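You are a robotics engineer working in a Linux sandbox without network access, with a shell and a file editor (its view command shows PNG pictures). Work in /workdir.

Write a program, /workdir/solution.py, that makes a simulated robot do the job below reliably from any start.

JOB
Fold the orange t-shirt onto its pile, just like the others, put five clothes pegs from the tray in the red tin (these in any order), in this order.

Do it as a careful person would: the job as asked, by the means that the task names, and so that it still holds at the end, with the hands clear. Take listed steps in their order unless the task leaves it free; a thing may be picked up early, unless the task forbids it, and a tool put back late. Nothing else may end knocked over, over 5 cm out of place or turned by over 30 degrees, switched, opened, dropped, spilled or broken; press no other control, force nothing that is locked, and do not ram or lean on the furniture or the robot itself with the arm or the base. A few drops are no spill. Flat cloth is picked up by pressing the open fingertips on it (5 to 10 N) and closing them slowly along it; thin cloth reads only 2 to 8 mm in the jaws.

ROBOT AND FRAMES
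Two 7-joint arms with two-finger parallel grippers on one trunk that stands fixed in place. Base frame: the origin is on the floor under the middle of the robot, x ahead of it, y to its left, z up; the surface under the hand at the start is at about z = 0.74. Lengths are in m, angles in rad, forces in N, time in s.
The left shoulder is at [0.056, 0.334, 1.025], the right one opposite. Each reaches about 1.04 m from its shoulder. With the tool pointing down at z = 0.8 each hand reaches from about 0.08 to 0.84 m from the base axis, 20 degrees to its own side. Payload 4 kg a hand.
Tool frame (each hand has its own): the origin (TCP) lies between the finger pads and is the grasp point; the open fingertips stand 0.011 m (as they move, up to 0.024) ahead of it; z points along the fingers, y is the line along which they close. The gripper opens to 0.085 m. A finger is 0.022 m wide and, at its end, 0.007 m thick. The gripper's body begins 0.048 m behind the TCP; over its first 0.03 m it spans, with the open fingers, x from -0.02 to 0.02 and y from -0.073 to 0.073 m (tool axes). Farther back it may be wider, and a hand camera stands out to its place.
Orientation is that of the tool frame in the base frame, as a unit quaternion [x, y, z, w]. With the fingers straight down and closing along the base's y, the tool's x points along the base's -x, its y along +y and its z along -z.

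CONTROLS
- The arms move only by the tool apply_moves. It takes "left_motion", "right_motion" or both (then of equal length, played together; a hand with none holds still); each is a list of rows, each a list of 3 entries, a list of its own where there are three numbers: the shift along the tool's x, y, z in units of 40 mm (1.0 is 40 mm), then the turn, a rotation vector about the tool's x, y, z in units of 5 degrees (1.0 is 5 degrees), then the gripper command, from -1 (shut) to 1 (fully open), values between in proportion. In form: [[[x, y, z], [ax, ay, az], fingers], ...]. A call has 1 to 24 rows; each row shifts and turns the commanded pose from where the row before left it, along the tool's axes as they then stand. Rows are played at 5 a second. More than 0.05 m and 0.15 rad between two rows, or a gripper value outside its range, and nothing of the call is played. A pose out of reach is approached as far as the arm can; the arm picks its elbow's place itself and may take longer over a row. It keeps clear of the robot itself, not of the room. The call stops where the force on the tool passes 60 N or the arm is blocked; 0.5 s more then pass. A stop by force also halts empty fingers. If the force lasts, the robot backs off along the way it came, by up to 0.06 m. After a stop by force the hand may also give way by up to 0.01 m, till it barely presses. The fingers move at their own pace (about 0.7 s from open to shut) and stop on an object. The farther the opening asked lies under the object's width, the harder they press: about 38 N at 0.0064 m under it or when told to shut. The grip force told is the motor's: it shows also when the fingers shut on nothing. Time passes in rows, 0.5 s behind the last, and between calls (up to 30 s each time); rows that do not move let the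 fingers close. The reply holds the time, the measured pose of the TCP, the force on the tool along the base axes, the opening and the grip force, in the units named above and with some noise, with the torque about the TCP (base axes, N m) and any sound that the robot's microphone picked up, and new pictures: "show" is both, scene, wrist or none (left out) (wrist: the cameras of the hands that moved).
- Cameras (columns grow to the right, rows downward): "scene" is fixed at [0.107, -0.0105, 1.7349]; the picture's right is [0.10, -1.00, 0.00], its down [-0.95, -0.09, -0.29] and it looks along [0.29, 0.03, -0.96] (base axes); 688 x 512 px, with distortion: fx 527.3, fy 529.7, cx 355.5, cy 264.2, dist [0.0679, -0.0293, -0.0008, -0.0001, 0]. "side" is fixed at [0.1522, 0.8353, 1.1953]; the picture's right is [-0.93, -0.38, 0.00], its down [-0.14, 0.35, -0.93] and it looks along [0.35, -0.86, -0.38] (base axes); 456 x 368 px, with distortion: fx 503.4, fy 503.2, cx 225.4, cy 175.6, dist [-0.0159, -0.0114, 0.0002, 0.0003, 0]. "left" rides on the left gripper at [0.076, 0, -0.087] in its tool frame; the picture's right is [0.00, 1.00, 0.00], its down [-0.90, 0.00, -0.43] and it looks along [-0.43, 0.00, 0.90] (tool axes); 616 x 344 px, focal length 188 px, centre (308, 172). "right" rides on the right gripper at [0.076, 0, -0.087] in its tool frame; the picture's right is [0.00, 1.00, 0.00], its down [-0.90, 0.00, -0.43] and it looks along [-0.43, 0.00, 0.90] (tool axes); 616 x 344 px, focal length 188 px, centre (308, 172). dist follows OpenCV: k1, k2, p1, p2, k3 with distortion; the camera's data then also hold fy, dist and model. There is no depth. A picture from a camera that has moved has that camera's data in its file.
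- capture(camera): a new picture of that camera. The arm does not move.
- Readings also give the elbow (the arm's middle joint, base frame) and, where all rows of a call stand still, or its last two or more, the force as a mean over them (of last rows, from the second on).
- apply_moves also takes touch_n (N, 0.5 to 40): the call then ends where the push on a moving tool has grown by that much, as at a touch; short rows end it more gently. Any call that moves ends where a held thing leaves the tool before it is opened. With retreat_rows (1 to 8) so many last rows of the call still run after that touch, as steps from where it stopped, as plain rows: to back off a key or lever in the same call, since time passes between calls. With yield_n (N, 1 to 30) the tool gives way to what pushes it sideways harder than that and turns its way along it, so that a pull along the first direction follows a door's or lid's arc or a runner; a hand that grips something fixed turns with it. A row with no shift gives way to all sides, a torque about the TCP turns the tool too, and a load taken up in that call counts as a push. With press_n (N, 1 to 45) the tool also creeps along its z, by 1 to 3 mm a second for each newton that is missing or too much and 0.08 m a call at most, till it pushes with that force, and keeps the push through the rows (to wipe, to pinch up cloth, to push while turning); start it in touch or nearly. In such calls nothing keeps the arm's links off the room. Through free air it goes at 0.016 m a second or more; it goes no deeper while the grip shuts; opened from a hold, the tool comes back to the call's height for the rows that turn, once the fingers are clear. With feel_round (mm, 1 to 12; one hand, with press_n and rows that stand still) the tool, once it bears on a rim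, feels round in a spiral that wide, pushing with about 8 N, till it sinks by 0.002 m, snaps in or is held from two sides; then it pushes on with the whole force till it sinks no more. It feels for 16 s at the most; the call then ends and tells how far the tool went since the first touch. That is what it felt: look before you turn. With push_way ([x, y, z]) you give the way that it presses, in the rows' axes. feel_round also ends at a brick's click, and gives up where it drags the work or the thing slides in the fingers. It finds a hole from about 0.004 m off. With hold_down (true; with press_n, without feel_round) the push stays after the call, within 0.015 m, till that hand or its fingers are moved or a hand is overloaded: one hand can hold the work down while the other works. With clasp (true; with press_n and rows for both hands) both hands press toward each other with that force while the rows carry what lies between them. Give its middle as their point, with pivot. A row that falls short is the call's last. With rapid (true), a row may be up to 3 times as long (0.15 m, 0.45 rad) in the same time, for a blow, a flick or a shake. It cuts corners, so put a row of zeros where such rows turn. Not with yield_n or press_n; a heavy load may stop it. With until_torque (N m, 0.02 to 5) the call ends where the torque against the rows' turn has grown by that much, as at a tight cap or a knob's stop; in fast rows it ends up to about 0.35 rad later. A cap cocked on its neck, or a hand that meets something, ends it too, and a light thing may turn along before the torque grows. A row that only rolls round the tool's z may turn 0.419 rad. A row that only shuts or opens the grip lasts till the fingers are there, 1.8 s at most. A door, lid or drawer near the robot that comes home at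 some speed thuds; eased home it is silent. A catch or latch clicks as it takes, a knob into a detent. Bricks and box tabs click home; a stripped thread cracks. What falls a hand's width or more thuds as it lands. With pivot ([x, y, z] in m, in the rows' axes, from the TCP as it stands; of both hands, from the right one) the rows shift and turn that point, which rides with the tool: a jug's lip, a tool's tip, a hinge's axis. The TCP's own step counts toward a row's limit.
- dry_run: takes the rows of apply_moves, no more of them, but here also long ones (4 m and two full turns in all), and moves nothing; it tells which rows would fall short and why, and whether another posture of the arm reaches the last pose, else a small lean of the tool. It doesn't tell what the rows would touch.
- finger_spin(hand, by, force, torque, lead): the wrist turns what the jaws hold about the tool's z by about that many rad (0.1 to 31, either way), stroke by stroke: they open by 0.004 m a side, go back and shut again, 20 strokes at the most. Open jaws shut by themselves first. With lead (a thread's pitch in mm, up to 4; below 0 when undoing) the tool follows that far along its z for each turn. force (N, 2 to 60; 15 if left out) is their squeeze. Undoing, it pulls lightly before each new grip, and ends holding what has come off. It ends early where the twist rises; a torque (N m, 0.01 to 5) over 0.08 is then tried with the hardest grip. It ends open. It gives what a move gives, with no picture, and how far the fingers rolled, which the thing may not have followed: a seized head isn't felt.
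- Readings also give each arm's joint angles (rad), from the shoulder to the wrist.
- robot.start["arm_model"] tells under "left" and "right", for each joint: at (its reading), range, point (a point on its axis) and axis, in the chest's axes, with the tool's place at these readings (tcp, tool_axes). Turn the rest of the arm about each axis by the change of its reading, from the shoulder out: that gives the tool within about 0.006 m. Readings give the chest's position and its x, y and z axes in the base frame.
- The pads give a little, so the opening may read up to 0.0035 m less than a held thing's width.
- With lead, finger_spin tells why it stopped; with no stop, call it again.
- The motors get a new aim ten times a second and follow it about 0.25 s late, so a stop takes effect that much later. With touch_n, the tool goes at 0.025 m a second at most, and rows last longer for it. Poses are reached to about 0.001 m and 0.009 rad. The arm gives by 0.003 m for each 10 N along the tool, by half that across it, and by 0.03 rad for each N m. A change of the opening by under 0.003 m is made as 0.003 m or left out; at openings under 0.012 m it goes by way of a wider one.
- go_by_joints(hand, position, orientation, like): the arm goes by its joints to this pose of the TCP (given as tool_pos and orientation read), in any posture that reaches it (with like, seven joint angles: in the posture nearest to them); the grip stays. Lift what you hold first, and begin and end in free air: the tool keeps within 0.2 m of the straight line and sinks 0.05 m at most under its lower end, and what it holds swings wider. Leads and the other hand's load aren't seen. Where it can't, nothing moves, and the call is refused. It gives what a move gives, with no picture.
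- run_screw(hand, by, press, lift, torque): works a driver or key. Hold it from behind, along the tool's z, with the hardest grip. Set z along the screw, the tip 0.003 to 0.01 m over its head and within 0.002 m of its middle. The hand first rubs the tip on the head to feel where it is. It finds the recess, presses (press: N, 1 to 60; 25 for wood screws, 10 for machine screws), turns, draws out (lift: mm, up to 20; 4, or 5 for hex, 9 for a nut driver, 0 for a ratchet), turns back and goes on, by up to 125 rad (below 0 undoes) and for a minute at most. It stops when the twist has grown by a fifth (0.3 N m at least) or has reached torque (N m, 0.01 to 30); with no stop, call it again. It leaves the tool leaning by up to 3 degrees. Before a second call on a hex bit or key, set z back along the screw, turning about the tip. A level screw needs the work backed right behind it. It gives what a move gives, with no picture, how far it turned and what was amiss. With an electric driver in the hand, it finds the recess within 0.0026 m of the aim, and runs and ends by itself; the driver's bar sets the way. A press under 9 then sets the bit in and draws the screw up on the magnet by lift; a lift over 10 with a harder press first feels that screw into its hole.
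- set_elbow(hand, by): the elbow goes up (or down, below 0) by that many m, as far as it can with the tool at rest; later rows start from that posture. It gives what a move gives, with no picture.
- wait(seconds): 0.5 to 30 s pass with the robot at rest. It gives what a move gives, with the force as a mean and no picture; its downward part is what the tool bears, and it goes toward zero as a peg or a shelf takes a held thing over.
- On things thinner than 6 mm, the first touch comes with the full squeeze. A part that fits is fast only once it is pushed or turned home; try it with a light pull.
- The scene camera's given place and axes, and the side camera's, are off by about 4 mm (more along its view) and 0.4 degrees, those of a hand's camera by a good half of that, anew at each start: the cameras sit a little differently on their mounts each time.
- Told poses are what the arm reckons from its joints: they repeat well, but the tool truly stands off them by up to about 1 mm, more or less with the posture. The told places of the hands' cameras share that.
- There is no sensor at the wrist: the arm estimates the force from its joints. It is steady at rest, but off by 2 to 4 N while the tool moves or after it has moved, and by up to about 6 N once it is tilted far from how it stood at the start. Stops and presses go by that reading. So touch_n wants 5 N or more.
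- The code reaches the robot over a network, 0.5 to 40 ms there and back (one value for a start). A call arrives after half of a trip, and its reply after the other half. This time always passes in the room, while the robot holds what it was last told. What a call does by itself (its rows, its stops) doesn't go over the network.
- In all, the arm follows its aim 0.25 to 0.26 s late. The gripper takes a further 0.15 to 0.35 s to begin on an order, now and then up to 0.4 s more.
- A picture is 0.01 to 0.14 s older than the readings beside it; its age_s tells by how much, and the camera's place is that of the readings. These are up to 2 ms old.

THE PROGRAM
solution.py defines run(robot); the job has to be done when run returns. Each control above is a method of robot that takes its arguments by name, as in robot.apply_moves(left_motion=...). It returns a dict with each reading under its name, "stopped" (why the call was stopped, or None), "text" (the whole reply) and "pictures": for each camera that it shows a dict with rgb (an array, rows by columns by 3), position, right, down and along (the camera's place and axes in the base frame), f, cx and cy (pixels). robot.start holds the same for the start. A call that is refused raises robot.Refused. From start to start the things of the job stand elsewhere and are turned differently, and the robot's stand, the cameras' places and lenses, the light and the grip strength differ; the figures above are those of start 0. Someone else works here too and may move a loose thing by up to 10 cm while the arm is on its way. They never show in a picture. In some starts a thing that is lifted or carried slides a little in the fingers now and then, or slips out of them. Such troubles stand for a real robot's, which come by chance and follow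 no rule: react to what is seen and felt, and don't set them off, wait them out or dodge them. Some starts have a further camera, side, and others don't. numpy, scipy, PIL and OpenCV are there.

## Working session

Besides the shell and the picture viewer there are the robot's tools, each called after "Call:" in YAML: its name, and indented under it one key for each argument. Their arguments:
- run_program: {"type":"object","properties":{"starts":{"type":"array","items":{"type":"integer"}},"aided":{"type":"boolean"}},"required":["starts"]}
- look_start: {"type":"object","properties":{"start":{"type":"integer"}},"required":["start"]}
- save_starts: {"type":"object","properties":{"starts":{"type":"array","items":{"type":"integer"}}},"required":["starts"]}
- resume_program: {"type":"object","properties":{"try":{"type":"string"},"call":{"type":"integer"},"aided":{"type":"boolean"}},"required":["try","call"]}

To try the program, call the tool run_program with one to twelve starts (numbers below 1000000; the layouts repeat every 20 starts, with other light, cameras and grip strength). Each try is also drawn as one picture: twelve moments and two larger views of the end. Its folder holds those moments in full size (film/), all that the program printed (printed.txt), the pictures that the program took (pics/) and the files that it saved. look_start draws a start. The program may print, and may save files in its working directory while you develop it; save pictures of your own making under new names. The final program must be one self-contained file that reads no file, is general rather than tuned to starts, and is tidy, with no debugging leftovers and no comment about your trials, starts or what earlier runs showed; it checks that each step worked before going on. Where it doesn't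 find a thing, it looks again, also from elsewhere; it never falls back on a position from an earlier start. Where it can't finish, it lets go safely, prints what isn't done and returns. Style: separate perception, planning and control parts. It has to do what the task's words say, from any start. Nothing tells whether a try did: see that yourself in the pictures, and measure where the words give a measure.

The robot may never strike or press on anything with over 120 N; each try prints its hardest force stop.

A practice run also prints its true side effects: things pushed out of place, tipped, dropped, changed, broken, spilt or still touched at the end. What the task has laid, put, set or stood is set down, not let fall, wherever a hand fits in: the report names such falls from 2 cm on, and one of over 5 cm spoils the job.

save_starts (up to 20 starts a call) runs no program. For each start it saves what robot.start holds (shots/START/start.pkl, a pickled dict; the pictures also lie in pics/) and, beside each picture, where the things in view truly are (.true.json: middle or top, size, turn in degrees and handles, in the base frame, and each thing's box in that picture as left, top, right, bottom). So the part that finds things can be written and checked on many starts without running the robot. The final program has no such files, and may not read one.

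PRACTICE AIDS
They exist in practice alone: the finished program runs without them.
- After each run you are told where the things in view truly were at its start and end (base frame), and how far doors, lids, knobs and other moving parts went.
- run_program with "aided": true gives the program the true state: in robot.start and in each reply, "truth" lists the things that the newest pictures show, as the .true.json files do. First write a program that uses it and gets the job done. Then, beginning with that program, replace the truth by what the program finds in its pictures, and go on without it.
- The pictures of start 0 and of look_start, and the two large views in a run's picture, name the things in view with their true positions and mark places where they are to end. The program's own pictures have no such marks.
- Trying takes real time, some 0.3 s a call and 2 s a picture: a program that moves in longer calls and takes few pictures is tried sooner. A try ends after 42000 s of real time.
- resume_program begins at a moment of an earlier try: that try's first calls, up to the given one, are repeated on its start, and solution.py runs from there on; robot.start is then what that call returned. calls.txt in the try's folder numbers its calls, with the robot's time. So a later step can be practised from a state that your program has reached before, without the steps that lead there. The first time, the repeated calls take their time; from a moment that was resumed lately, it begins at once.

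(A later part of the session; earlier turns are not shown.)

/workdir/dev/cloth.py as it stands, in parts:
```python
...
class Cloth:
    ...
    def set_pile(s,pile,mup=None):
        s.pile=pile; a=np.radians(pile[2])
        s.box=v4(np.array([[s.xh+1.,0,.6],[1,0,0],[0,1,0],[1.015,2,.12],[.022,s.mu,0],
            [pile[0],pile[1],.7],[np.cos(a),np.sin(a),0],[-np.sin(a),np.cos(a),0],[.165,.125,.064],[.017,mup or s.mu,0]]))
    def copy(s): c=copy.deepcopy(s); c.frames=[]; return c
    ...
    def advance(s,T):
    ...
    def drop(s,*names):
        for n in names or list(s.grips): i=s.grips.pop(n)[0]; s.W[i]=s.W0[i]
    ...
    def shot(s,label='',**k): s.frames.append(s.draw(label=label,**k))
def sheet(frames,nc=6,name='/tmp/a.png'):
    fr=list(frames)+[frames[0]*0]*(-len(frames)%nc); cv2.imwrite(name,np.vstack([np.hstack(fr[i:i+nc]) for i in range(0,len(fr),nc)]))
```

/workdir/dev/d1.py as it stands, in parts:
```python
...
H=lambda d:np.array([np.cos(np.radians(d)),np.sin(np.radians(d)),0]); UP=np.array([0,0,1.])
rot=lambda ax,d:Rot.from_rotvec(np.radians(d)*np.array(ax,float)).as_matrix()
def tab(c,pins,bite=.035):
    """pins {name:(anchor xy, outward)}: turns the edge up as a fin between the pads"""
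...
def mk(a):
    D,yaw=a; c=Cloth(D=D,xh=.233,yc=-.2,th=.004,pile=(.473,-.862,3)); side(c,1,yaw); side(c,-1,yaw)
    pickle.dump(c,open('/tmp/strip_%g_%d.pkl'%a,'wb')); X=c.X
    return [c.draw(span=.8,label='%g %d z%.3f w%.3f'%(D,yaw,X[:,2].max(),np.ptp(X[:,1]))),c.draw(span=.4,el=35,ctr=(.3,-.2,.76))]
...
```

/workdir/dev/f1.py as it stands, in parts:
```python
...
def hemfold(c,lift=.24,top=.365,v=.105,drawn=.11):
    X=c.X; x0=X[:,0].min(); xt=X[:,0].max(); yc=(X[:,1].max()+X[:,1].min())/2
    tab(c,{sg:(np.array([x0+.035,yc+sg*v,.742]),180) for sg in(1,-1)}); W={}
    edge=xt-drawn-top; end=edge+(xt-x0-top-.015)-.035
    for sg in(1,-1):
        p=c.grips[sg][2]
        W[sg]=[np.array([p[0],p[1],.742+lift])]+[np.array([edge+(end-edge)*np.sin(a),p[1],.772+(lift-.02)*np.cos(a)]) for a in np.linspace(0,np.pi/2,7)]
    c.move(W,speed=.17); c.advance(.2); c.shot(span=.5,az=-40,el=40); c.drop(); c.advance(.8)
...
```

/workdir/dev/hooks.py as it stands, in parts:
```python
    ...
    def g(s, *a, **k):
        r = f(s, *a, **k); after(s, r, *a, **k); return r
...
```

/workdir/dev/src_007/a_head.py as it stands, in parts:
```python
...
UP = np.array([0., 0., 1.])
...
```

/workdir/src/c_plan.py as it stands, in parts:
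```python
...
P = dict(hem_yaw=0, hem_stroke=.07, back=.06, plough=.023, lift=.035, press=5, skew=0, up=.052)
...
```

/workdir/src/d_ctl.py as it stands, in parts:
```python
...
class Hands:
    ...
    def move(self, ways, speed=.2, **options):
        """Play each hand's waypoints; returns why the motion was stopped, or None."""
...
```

View /tmp/a.png

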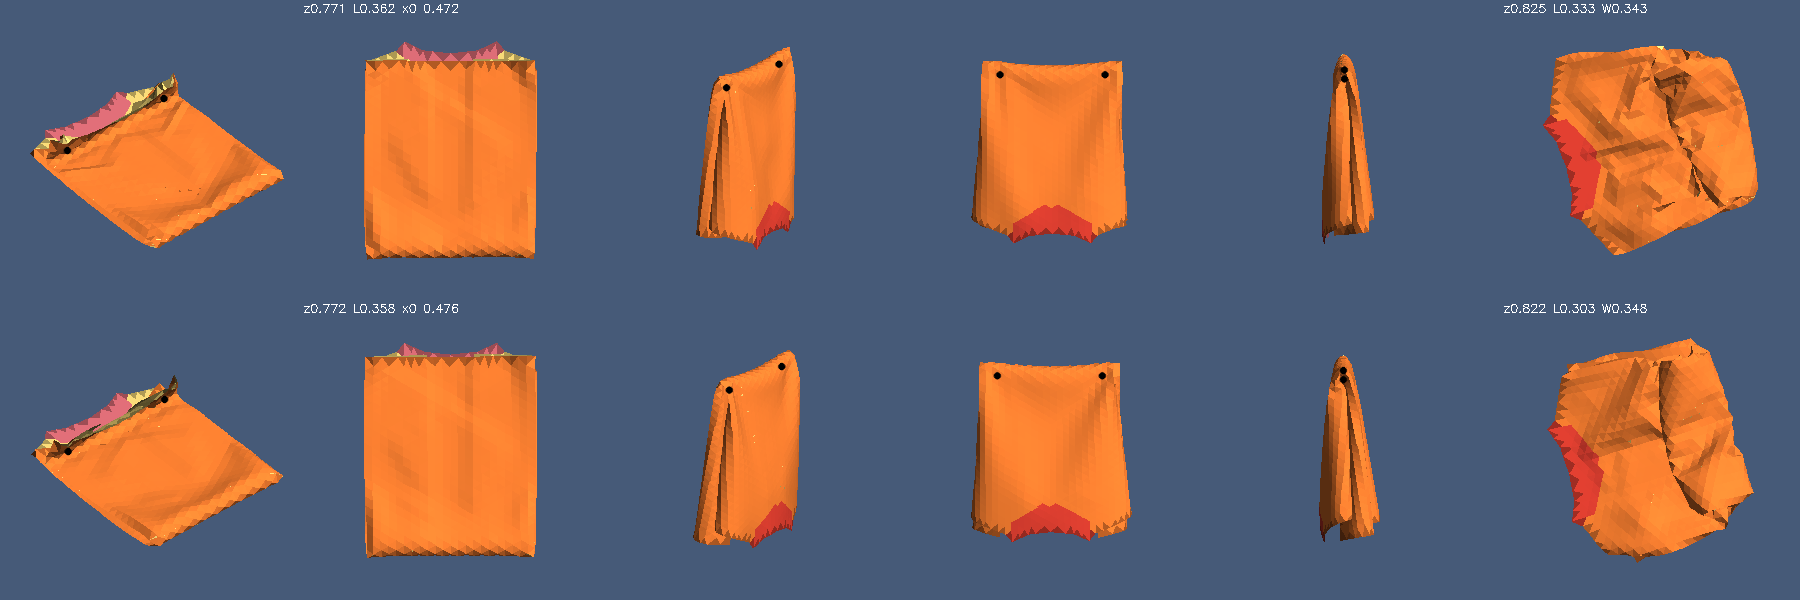

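```bash
cd /workdir/dev && cat > f2.py <<'EOF'
from d1 import *
def hang(D,h=.39,v=.105):
    f='/tmp/hang_%g.pkl'%D
    if not os.path.exists(f):
        c=pickle.load(open('/tmp/hem_%g.pkl'%D,'rb')); X=c.X; x0=X[:,0].min(); yc=(X[:,1].max()+X[:,1].min())/2
        tab(c,{sg:(np.array([x0+.035,yc+sg*v,.742]),180) for sg in(1,-1)}); P={sg:c.grips[sg][2].copy() for sg in(1,-1)}
        c.move({sg:[P[sg]+q for q in([0,0,.03],[.1,0,.25],[.2,0,h])] for sg in P},speed=.17); c.advance(1); pickle.dump(c.copy(),open(f,'wb'))
    return pickle.load(open(f,'rb'))
def one(a):
    D,path=a; c=hang(D); P={sg:c.grips[sg][2]*[1,1,0] for sg in(1,-1)}; x=P[1][0]; y=(P[1][1]+P[-1][1])/2
    for u,z in path:
        c.move({sg:[P[sg]+[u,0,.742+z]] for sg in P},speed=.17); c.shot(span=.6,az=90,el=3,ctr=(x+.17,y,.95))
    c.drop(); c.advance(.8); X=c.X; c.shot(span=.5,label='z%.3f L%.3f W%.3f'%(X[:,2].max(),np.ptp(X[:,0]),np.ptp(X[:,1]))); return c.frames
if __name__=='__main__':
    A=[(.09,.35),(.18,.3),(.25,.24),(.31,.17),(.35,.1),(.36,.02)]
    B=[(.06,.33),(.14,.27),(.22,.21),(.30,.15),(.38,.09),(.46,.02)]
    with Pool(2) as p: r=p.map(one,[(D,q) for q in(A,B) for D in(1.2e-5,2.5e-5)],1)
    sheet([cv2.resize(f,(260,260),interpolation=cv2.INTER_AREA) for f in sum(r,[])],7)
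EOF
time python3 f2.py
```

```text
real	0m16.361s
user	0m31.691s
sys	0m0.295s
```

View /tmp/a.png

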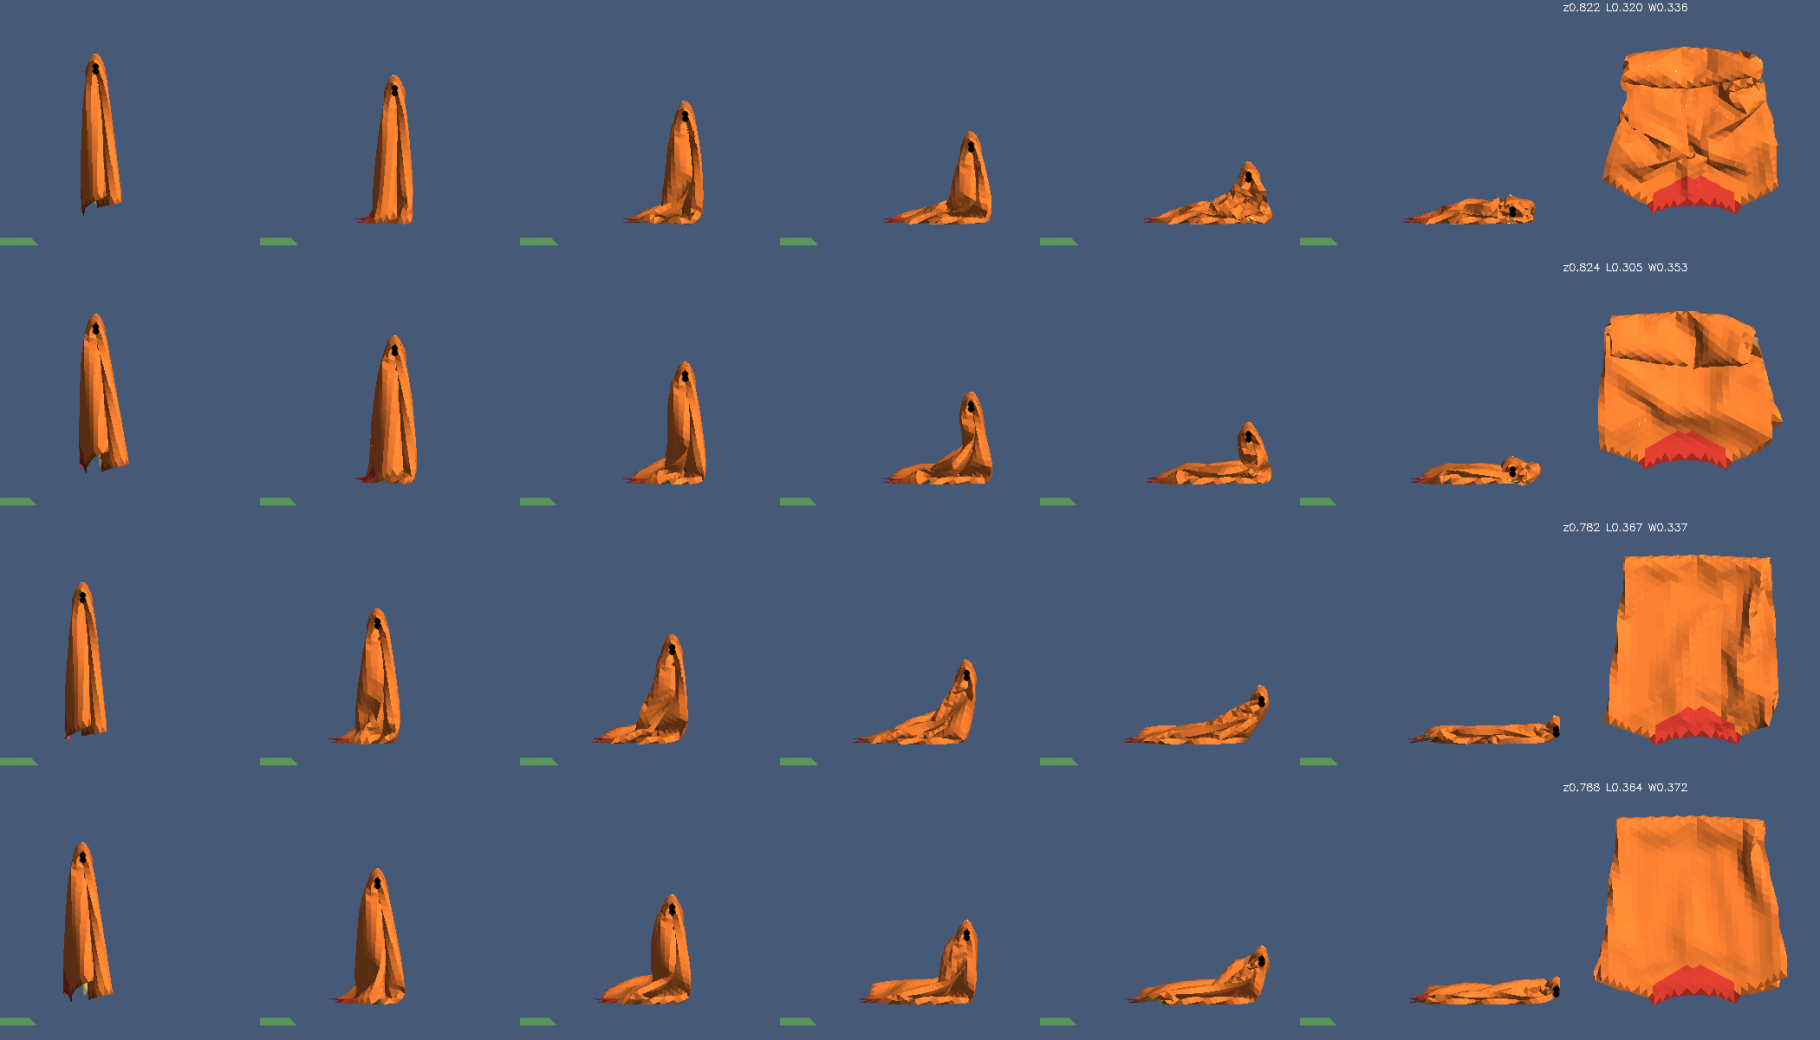

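```bash
cd /workdir/dev && cat > f3.py <<'EOF'
from f1 import *
def hem(D):
    f='/tmp/hem_%g.pkl'%D
    if not os.path.exists(f):
        if not os.path.exists('/tmp/strip_%g_0.pkl'%D): mk((D,0))
        c=pickle.load(open('/tmp/strip_%g_0.pkl'%D,'rb')); c.set_pile((.473,-1.862,3)); hemfold(c); pickle.dump(c.copy(),open(f,'wb'))
    return pickle.load(open(f,'rb'))
def one(a):
    D,path=a; c=hem(D); v=.105; X=c.X; x0=X[:,0].min(); yc=(X[:,1].max()+X[:,1].min())/2; c.shot(span=.5,label='D%g z%.3f W%.3f'%(D,X[:,2].max(),np.ptp(X[:,1])))
    tab(c,{sg:(np.array([x0+.035,yc+sg*v,.742]),180) for sg in(1,-1)}); P={sg:c.grips[sg][2]*[1,1,0] for sg in(1,-1)}
    for i,(u,z) in enumerate(path):
        c.move({sg:[P[sg]+[u,0,.742+z]] for sg in P},speed=.17)
        if i>=len(path)-5: c.shot(span=.6,az=70,el=15,ctr=(x0+.45,yc,.88))
    c.drop(); c.advance(.8); X=c.X; c.shot(span=.5,label='z%.3f L%.3f W%.3f x%.2f'%(X[:,2].max(),np.ptp(X[:,0]),np.ptp(X[:,1]),X[:,0].min()-x0)); return c.frames
if __name__=='__main__':
    A=[(.03,.08),(.2,.13),(.35,.13),(.45,.13),(.55,.13),(.65,.1),(.74,.02)]
    B=[(.03,.1),(.18,.22),(.33,.24),(.45,.24),(.55,.2),(.64,.12),(.72,.02)]
    with Pool(2) as p: p.map(hem,(4e-6,)); r=p.map(one,[(D,q) for q in(A,B) for D in(4e-6,1.2e-5)],1)
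    sheet([cv2.resize(f,(260,260),interpolation=cv2.INTER_AREA) for f in sum(r,[])],7)
EOF
time python3 f3.py
```

```text
real	0m45.145s
user	1m5.939s
sys	0m0.437s
```

View /tmp/a.png

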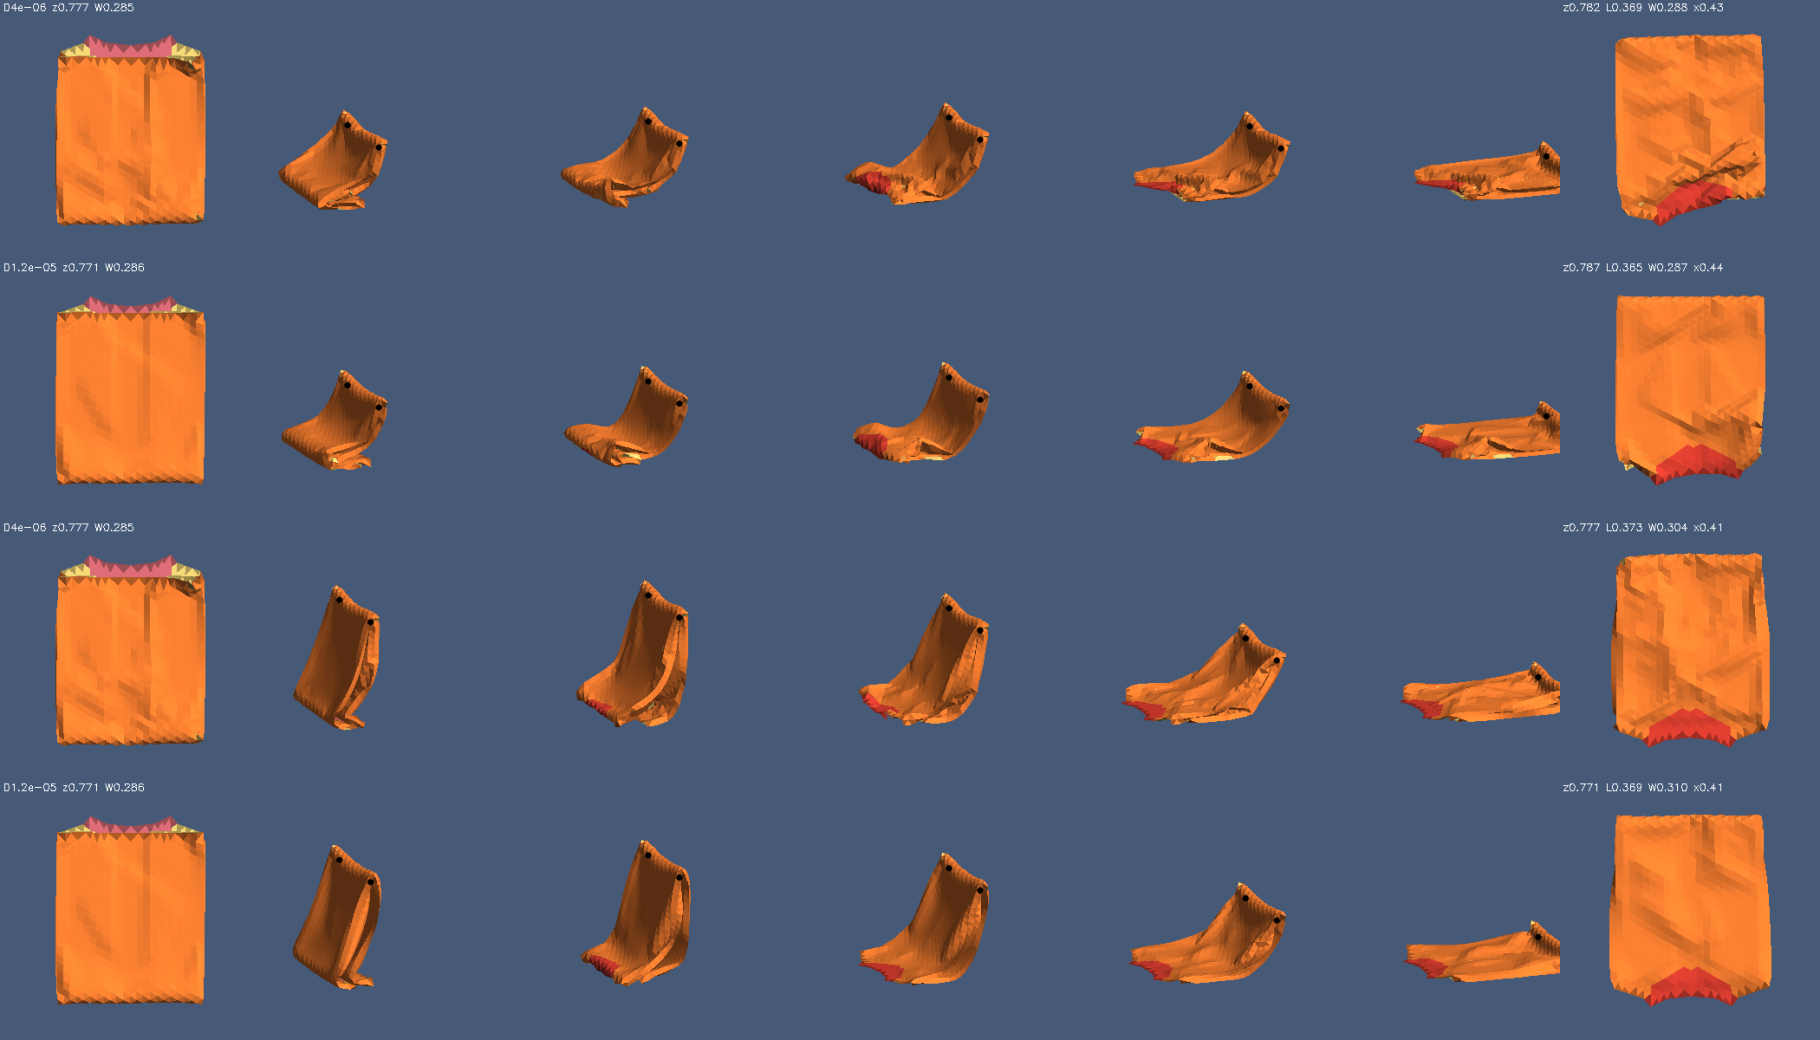

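```bash
cd /workdir/dev && cat > f4.py <<'EOF'
from d1 import *
def one(a):
    D,high,theta,v=a; c=pickle.load(open('/tmp/strip_%g_0.pkl'%D,'rb')); c.frames=[]; c.xh=0; c.set_pile((.4,-1.8,0))
    X=c.X; xt=X[:,0].max(); yc=(X[:,1].max()+X[:,1].min())/2
    A={sg:np.array([xt-.025-.04,yc+sg*v,.742]) for sg in(1,-1)}
    tab(c,{sg:(A[sg],sg*theta) for sg in A}); P={sg:c.grips[sg][2]*[1,1,0] for sg in A}; S=2*(.365-.065)+.03
    for i,(u,z) in enumerate([(high*.5,high*.8),(.15,high),(.3,high),(.45,high),(S-high*.4,high*.8),(S,.025)]):
        c.move({sg:[P[sg]+[-u,0,.742+z]] for sg in P},speed=.17)
        if i in(2,4): c.shot(span=.6,az=-70,el=15)
    c.drop(); c.advance(.8); X=c.X; c.shot(span=.5,label='%s z%.3f L%.3f W%.3f'%(a,X[:,2].max(),np.ptp(X[:,0]),np.ptp(X[:,1]))); return c.frames
if __name__=='__main__':
    with Pool(2) as p: r=p.map(one,[(D,*q) for q in((.05,0,.11),(.09,0,.11),(.15,0,.11),(.22,0,.11)) for D in(4e-6,1.2e-5)],1)
    sheet(sum(r,[]),6)
EOF
time python3 f4.py
```

```text
real	0m43.504s
user	1m23.391s
sys	0m0.857s
```

View /tmp/a.png

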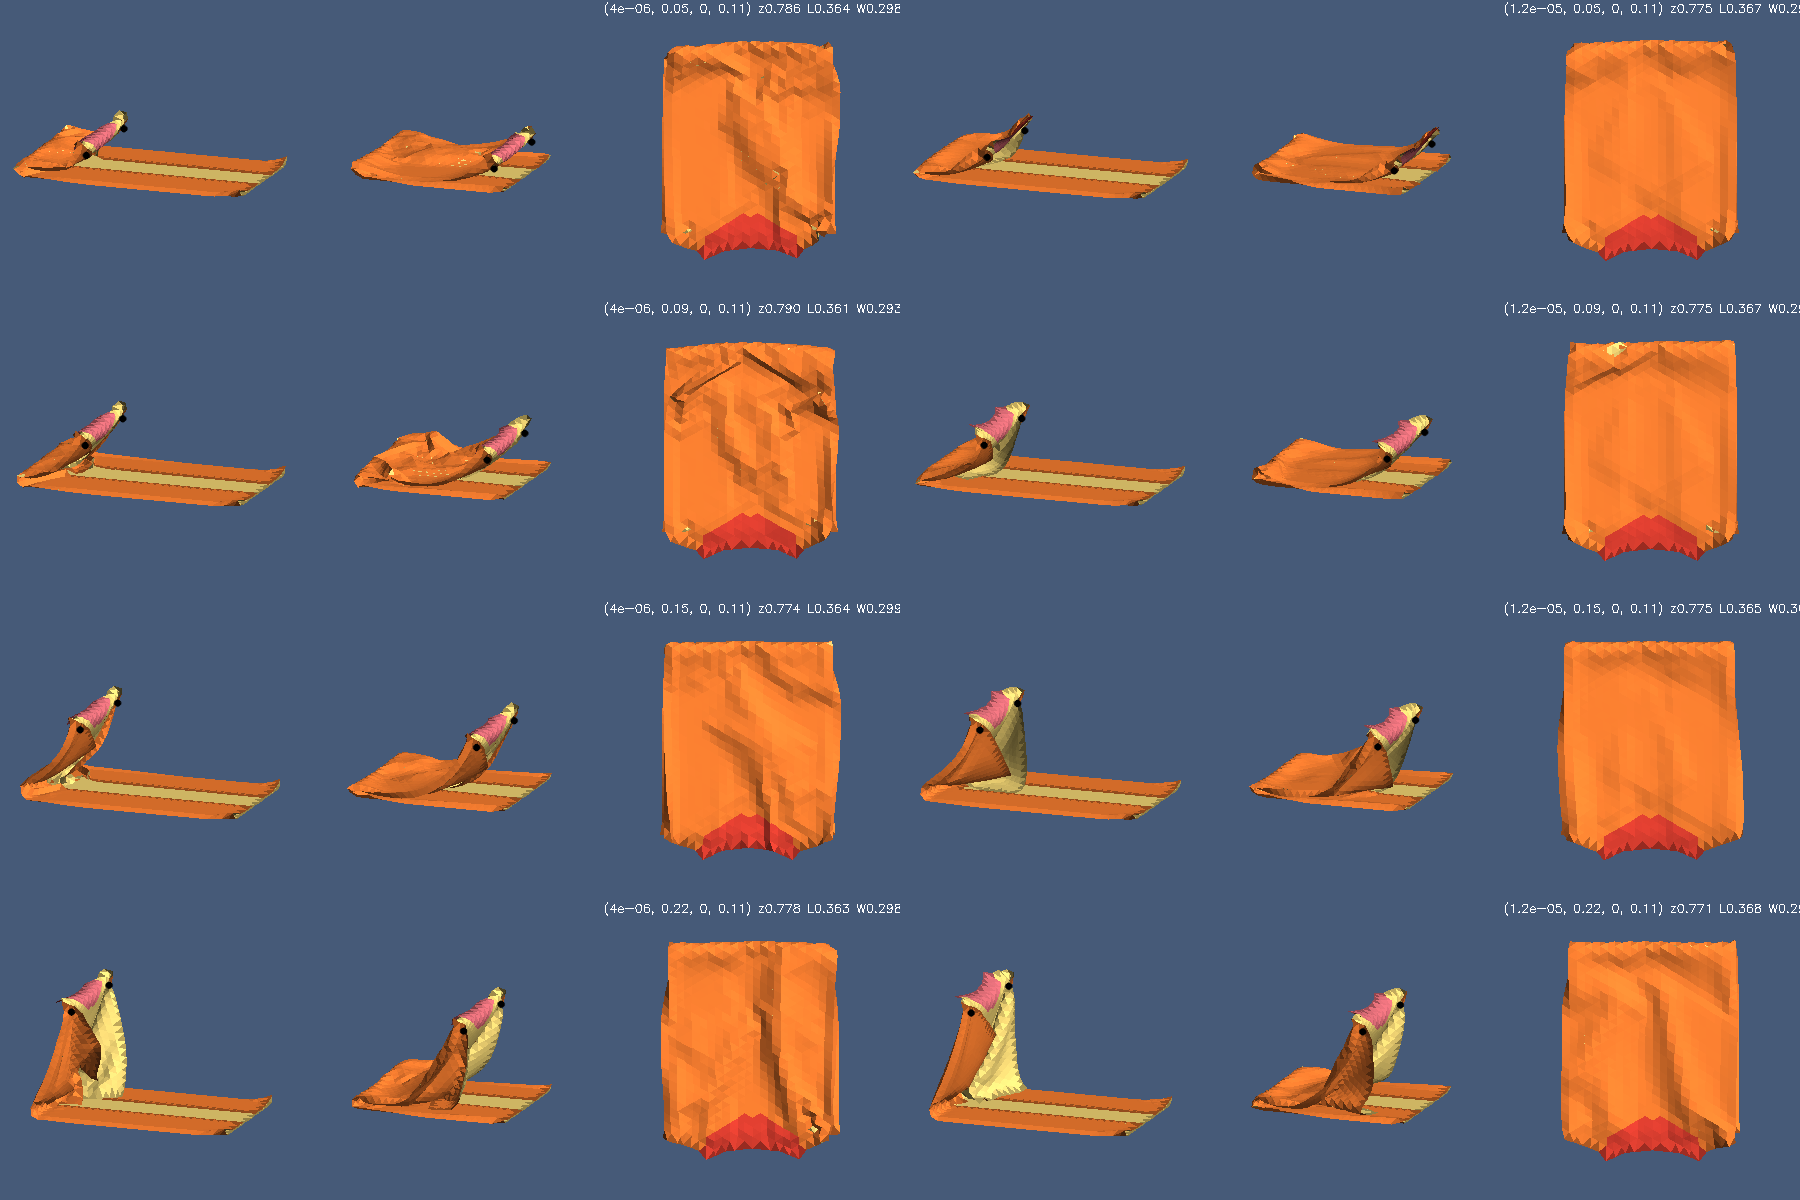

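```bash
cd /workdir/dev && cat > f5.py <<'EOF'
from d1 import *
def one(a):
    D,high,th,yaw,tilt,lift=a; c=pickle.load(open('/tmp/strip_%g_0.pkl'%D,'rb')); c.frames=[]; c.xh=0; c.set_pile((.4,-1.8,0))
    X=c.X; xt=X[:,0].max(); yc=(X[:,1].max()+X[:,1].min())/2
    A={sg:np.array([xt-.033,yc+sg*.14,.742])-H(sg*th)*.045 for sg in(1,-1)}
    tab(c,{sg:(A[sg],sg*th) for sg in A}); P={sg:c.grips[sg][2]*[1,1,0] for sg in A}; S=2*(.365-.065)+.03-(.11 if lift else 0)
    path=[(high*.5,high*.8),(.15,high),(.3,high),(.45,high),(S-high*.4,high*.8),(S,.025)]
    if lift: path=[(0,.12),(0,.24),(.2,.25),(.35,.2),(S-.04,.1),(S,.025)]
    for i,(u,z) in enumerate(path):
        s=min(1,u/.3)
        c.move({sg:[(P[sg]+[-u,0,.742+z],rot(H(sg*(th-yaw*s)+90),-tilt*s)@rot(UP,-sg*yaw*s))] for sg in P},speed=.17)
        if i in(2,): c.shot(span=.6,az=-70,el=15)
    c.shot(span=.5,az=-30,el=35); c.drop(); c.advance(.8); X=c.X; c.shot(span=.5,label='%s z%.3f W%.3f'%(a[1:],X[:,2].max(),np.ptp(X[:,1]))); return c.frames
if __name__=='__main__':
    with Pool(2) as p: r=p.map(one,[(D,*q) for q in eval(sys.argv[1]) for D in(4e-6,1.2e-5)],1)
    sheet([cv2.resize(f,(260,260),interpolation=cv2.INTER_AREA) for f in sum(r,[])],6)
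EOF
time python3 f5.py "((.07,45,90,30,0),(.07,45,45,30,0),(.14,45,90,30,0),(0,45,90,30,1))"
```

```text
real	0m43.428s
user	1m22.554s
sys	0m0.636s
```

View /tmp/a.png

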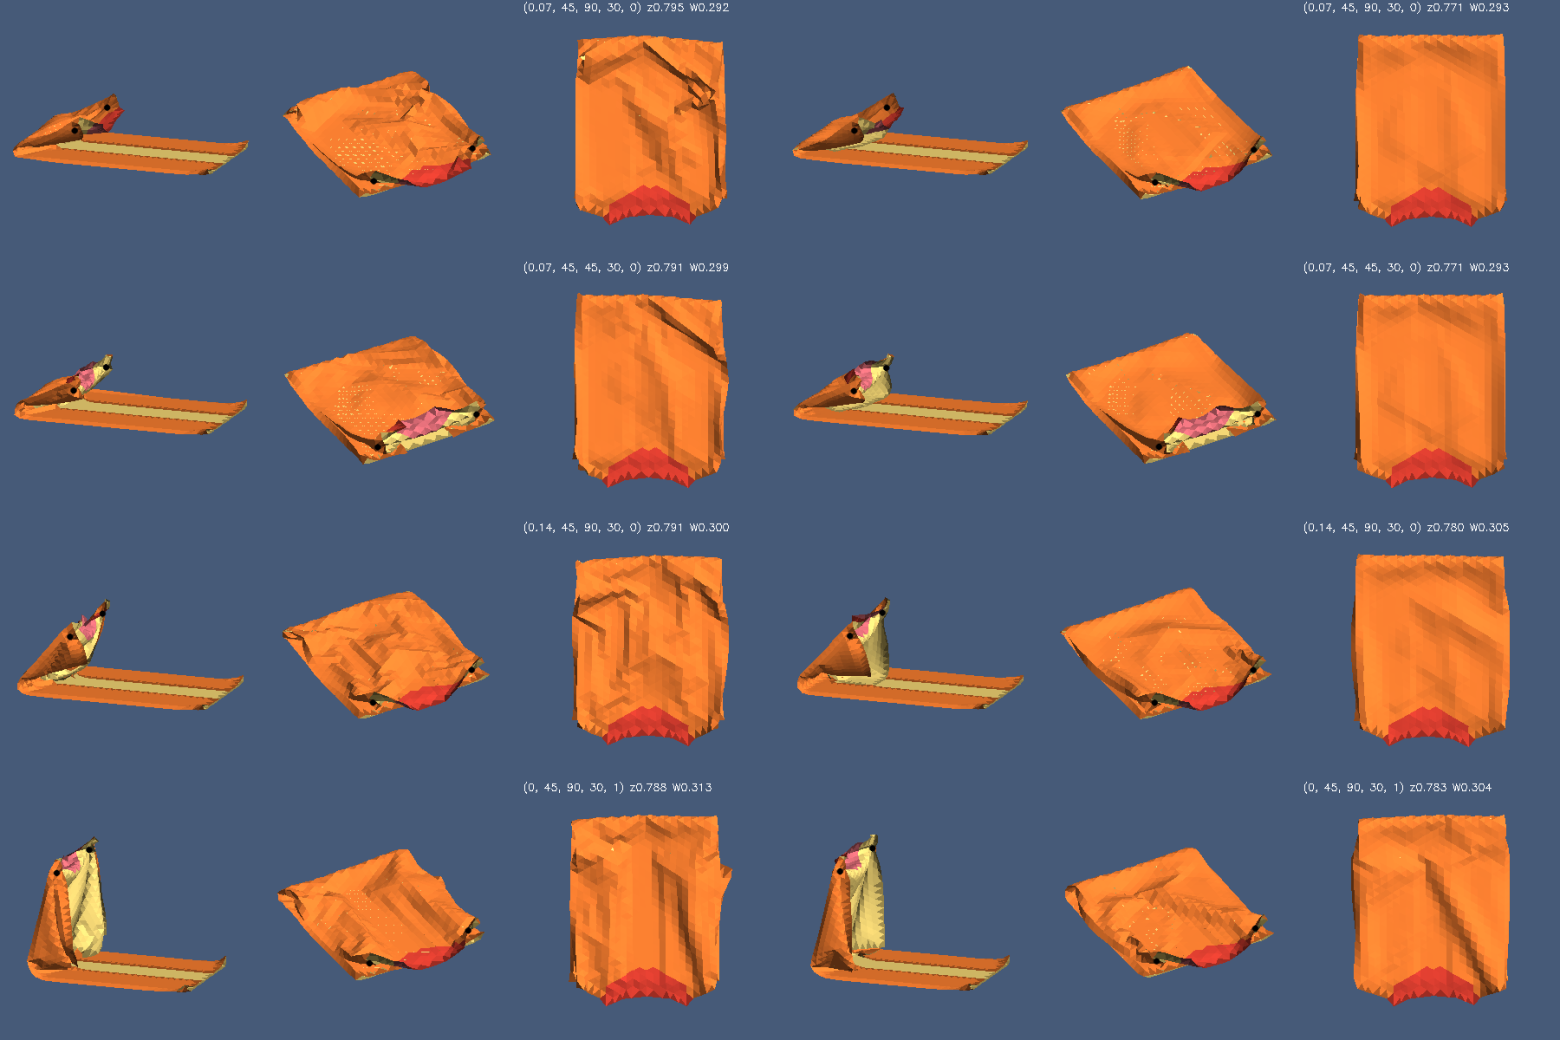

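```bash
cd /workdir && python3 dev/looks.py 008 2 .75 "(.76,.58)" .00185; grep -E "^(pinch|carry|let_go|lift_off)|truth" runs/008_start6/log.txt | awk '!(/truth/ && p) {print} {p=/truth/}' | sed -n 3,22p | cut -c1-190; grep -B3 -A3 "^shove" runs/008_start6/log.txt | tail -8 | cut -c1-200
```

```text
pinch        t=51.3 real=271 | r [0.362, 0.134, 0.75] F=[-3.0, -0.2, 7.5] w=0.0032 g=24 | l [0.859, 0.233, 0.745] F=[-0.5, 3.4, 7.0] w=0.0047 g=3
   truth [[0.331, -0.344, 0.742], [0.354, 0.146, 0.746], [0.881, 0.253, 0.755], [0.881, -0.461, 0.741]] [1.013, -0.1, 0.742] 0.758 1.0
carry        t=55.3 real=428 | r [0.363, -0.014, 0.758] F=[-0.9, -0.2, 2.3] w=0.0032 g=24 | l [0.859, -0.14, 0.754] F=[0.6, 2.2, 4.3] w=0.0043 g=3
   truth [[0.331, -0.345, 0.742], [0.355, -0.002, 0.753], [0.882, -0.126, 0.762], [0.881, -0.461, 0.741]] [1.012, -0.1, 0.742] 0.772 0.79
let_go       t=58.4 real=539 | r [0.363, -0.082, 0.754] F=[-1.5, 0.1, 1.7] w=0.0353 g=0 | l [0.86, -0.187, 0.756] F=[1.6, 4.0, 4.4] w=0.0364 g=0
lift_off     t=60.6 real=569 | r [0.363, -0.138, 0.84] F=[-1.8, 0.3, 0.9] w=0.0353 g=0 | l [0.811, -0.156, 0.837] F=[0.6, 0.8, -0.1] w=0.0349 g=0
   truth [[0.331, -0.343, 0.742], [0.367, -0.042, 0.761], [0.877, -0.171, 0.777], [0.88, -0.46, 0.741]] [1.012, -0.151, 0.742] 0.777 0.74
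pinch        t=73.9 real=623 | l [0.334, -0.328, 0.75] F=[-0.1, 1.3, -0.8] w=0.0504 g=0 | r [0.849, -0.466, 0.746] F=[1.7, -0.4, 0.2] w=0.0504 g=0
pinch        t=77.0 real=757 | l [0.36, -0.333, 0.748] F=[-1.8, 1.6, 6.9] w=0.0025 g=23 | r [0.859, -0.44, 0.746] F=[1.5, -2.8, 8.5] w=0.0025 g=24
   truth [[0.36, -0.344, 0.741], [0.369, -0.048, 0.761], [0.877, -0.171, 0.777], [0.876, -0.444, 0.753]] [1.012, -0.151, 0.742] 0.777 0.73
carry        t=81.0 real=905 | l [0.371, -0.179, 0.756] F=[1.6, 0.6, 1.1] w=0.0025 g=24 | r [0.882, -0.113, 0.768] F=[0.1, -3.0, 1.2] w=0.0025 g=24
   truth [[0.363, -0.187, 0.75], [0.369, -0.047, 0.761], [0.874, -0.15, 0.761], [0.901, -0.106, 0.759]] [1.012, -0.151, 0.742] 0.79 0.5
let_go       t=84.4 real=999 | l [0.375, -0.112, 0.754] F=[1.0, 1.3, 0.8] w=0.0353 g=0 | r [0.885, -0.067, 0.768] F=[1.2, -0.7, 2.1] w=0.0353 g=0
lift_off     t=85.6 real=1021 | l [0.379, -0.055, 0.841] F=[0.8, 0.3, 0.6] w=0.0353 g=0 | r [0.849, -0.078, 0.869] F=[0.7, -0.6, 2.3] w=0.0353 g=0
   truth [[0.364, -0.13, 0.762], [0.371, -0.046, 0.761], [0.873, -0.155, 0.766], [0.896, -0.103, 0.759]] [1.012, -0.151, 0.742] 0.781 0.5
lift_off     t=102.1 real=1141 | l [0.333, -0.072, 0.85] F=[1.3, 0.4, 0.5] w=0.0000 g=19
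   truth [[0.306, -0.131, 0.761], [0.311, -0.038, 0.762], [0.818, -0.151, 0.766], [0.84, -0.098, 0.759]] [0.958, -0.147, 0.742] 0.779 0.51
pinch        t=117.1 real=1194 | l [0.942, -0.03, 0.753] F=[1.7, 1.8, 0.4] w=0.0500 g=0 | r [0.91, -0.274, 0.749] F=[0.7, -1.6, 1.8] w=0.0504 g=0
pinch        t=120.2 real=1316 | l [0.937, -0.051, 0.75] F=[1.8, 2.1, 7.8] w=0.0065 g=4 | r [0.912, -0.249, 0.749] F=[1.7, -2.6, 7.3] w=0.0050 g=5
   truth [[0.31, -0.13, 0.761], [0.314, -0.037, 0.762], [0.821, -0.151, 0.766], [0.844, -0.098, 0.759]] [0.962, -0.145, 0.742] 0.779 0.5
   truth [[0.306, -0.131, 0.761], [0.311, -0.038, 0.762], [0.818, -0.151, 0.766], [0.84, -0.098, 0.759]] [0.958, -0.147, 0.742] 0.779 0.51
view         t=105.4 real=1152 | l [0.42, 0.219, 1.051] F=[1.3, -0.4, 0.4] w=0.0853 g=0 | r [0.844, -0.126, 1.179] F=[1.7, -0.8, 1.9] w=0.0853 g=0
--
   truth [[0.404, -0.134, 0.754], [0.407, -0.05, 0.756], [0.497, -0.132, 0.755], [0.478, -0.12, 0.75]] [0.488, -0.052, 0.773] 0.796 0.25
LOOK mid [ 0.533 -0.111] yaw -5.2 0.317 x 0.302 flanks 0.150 -0.145 area 0.0895 hidden 0.00
run          t=146.3 real=1881 | r [0.533, -0.112, 0.941] F=[1.1, -0.6, -0.9] w=0.0853 g=0
shove        t=148.0 real=1910 | r [0.533, -0.111, 0.737] F=[-0.5, -0.7, 4.2] w=0.0857 g=0
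shove        t=149.4 real=1979 | r [0.533, -0.11, 0.735] F=[-0.5, -0.4, 7.9] w=0.0860 g=1
```

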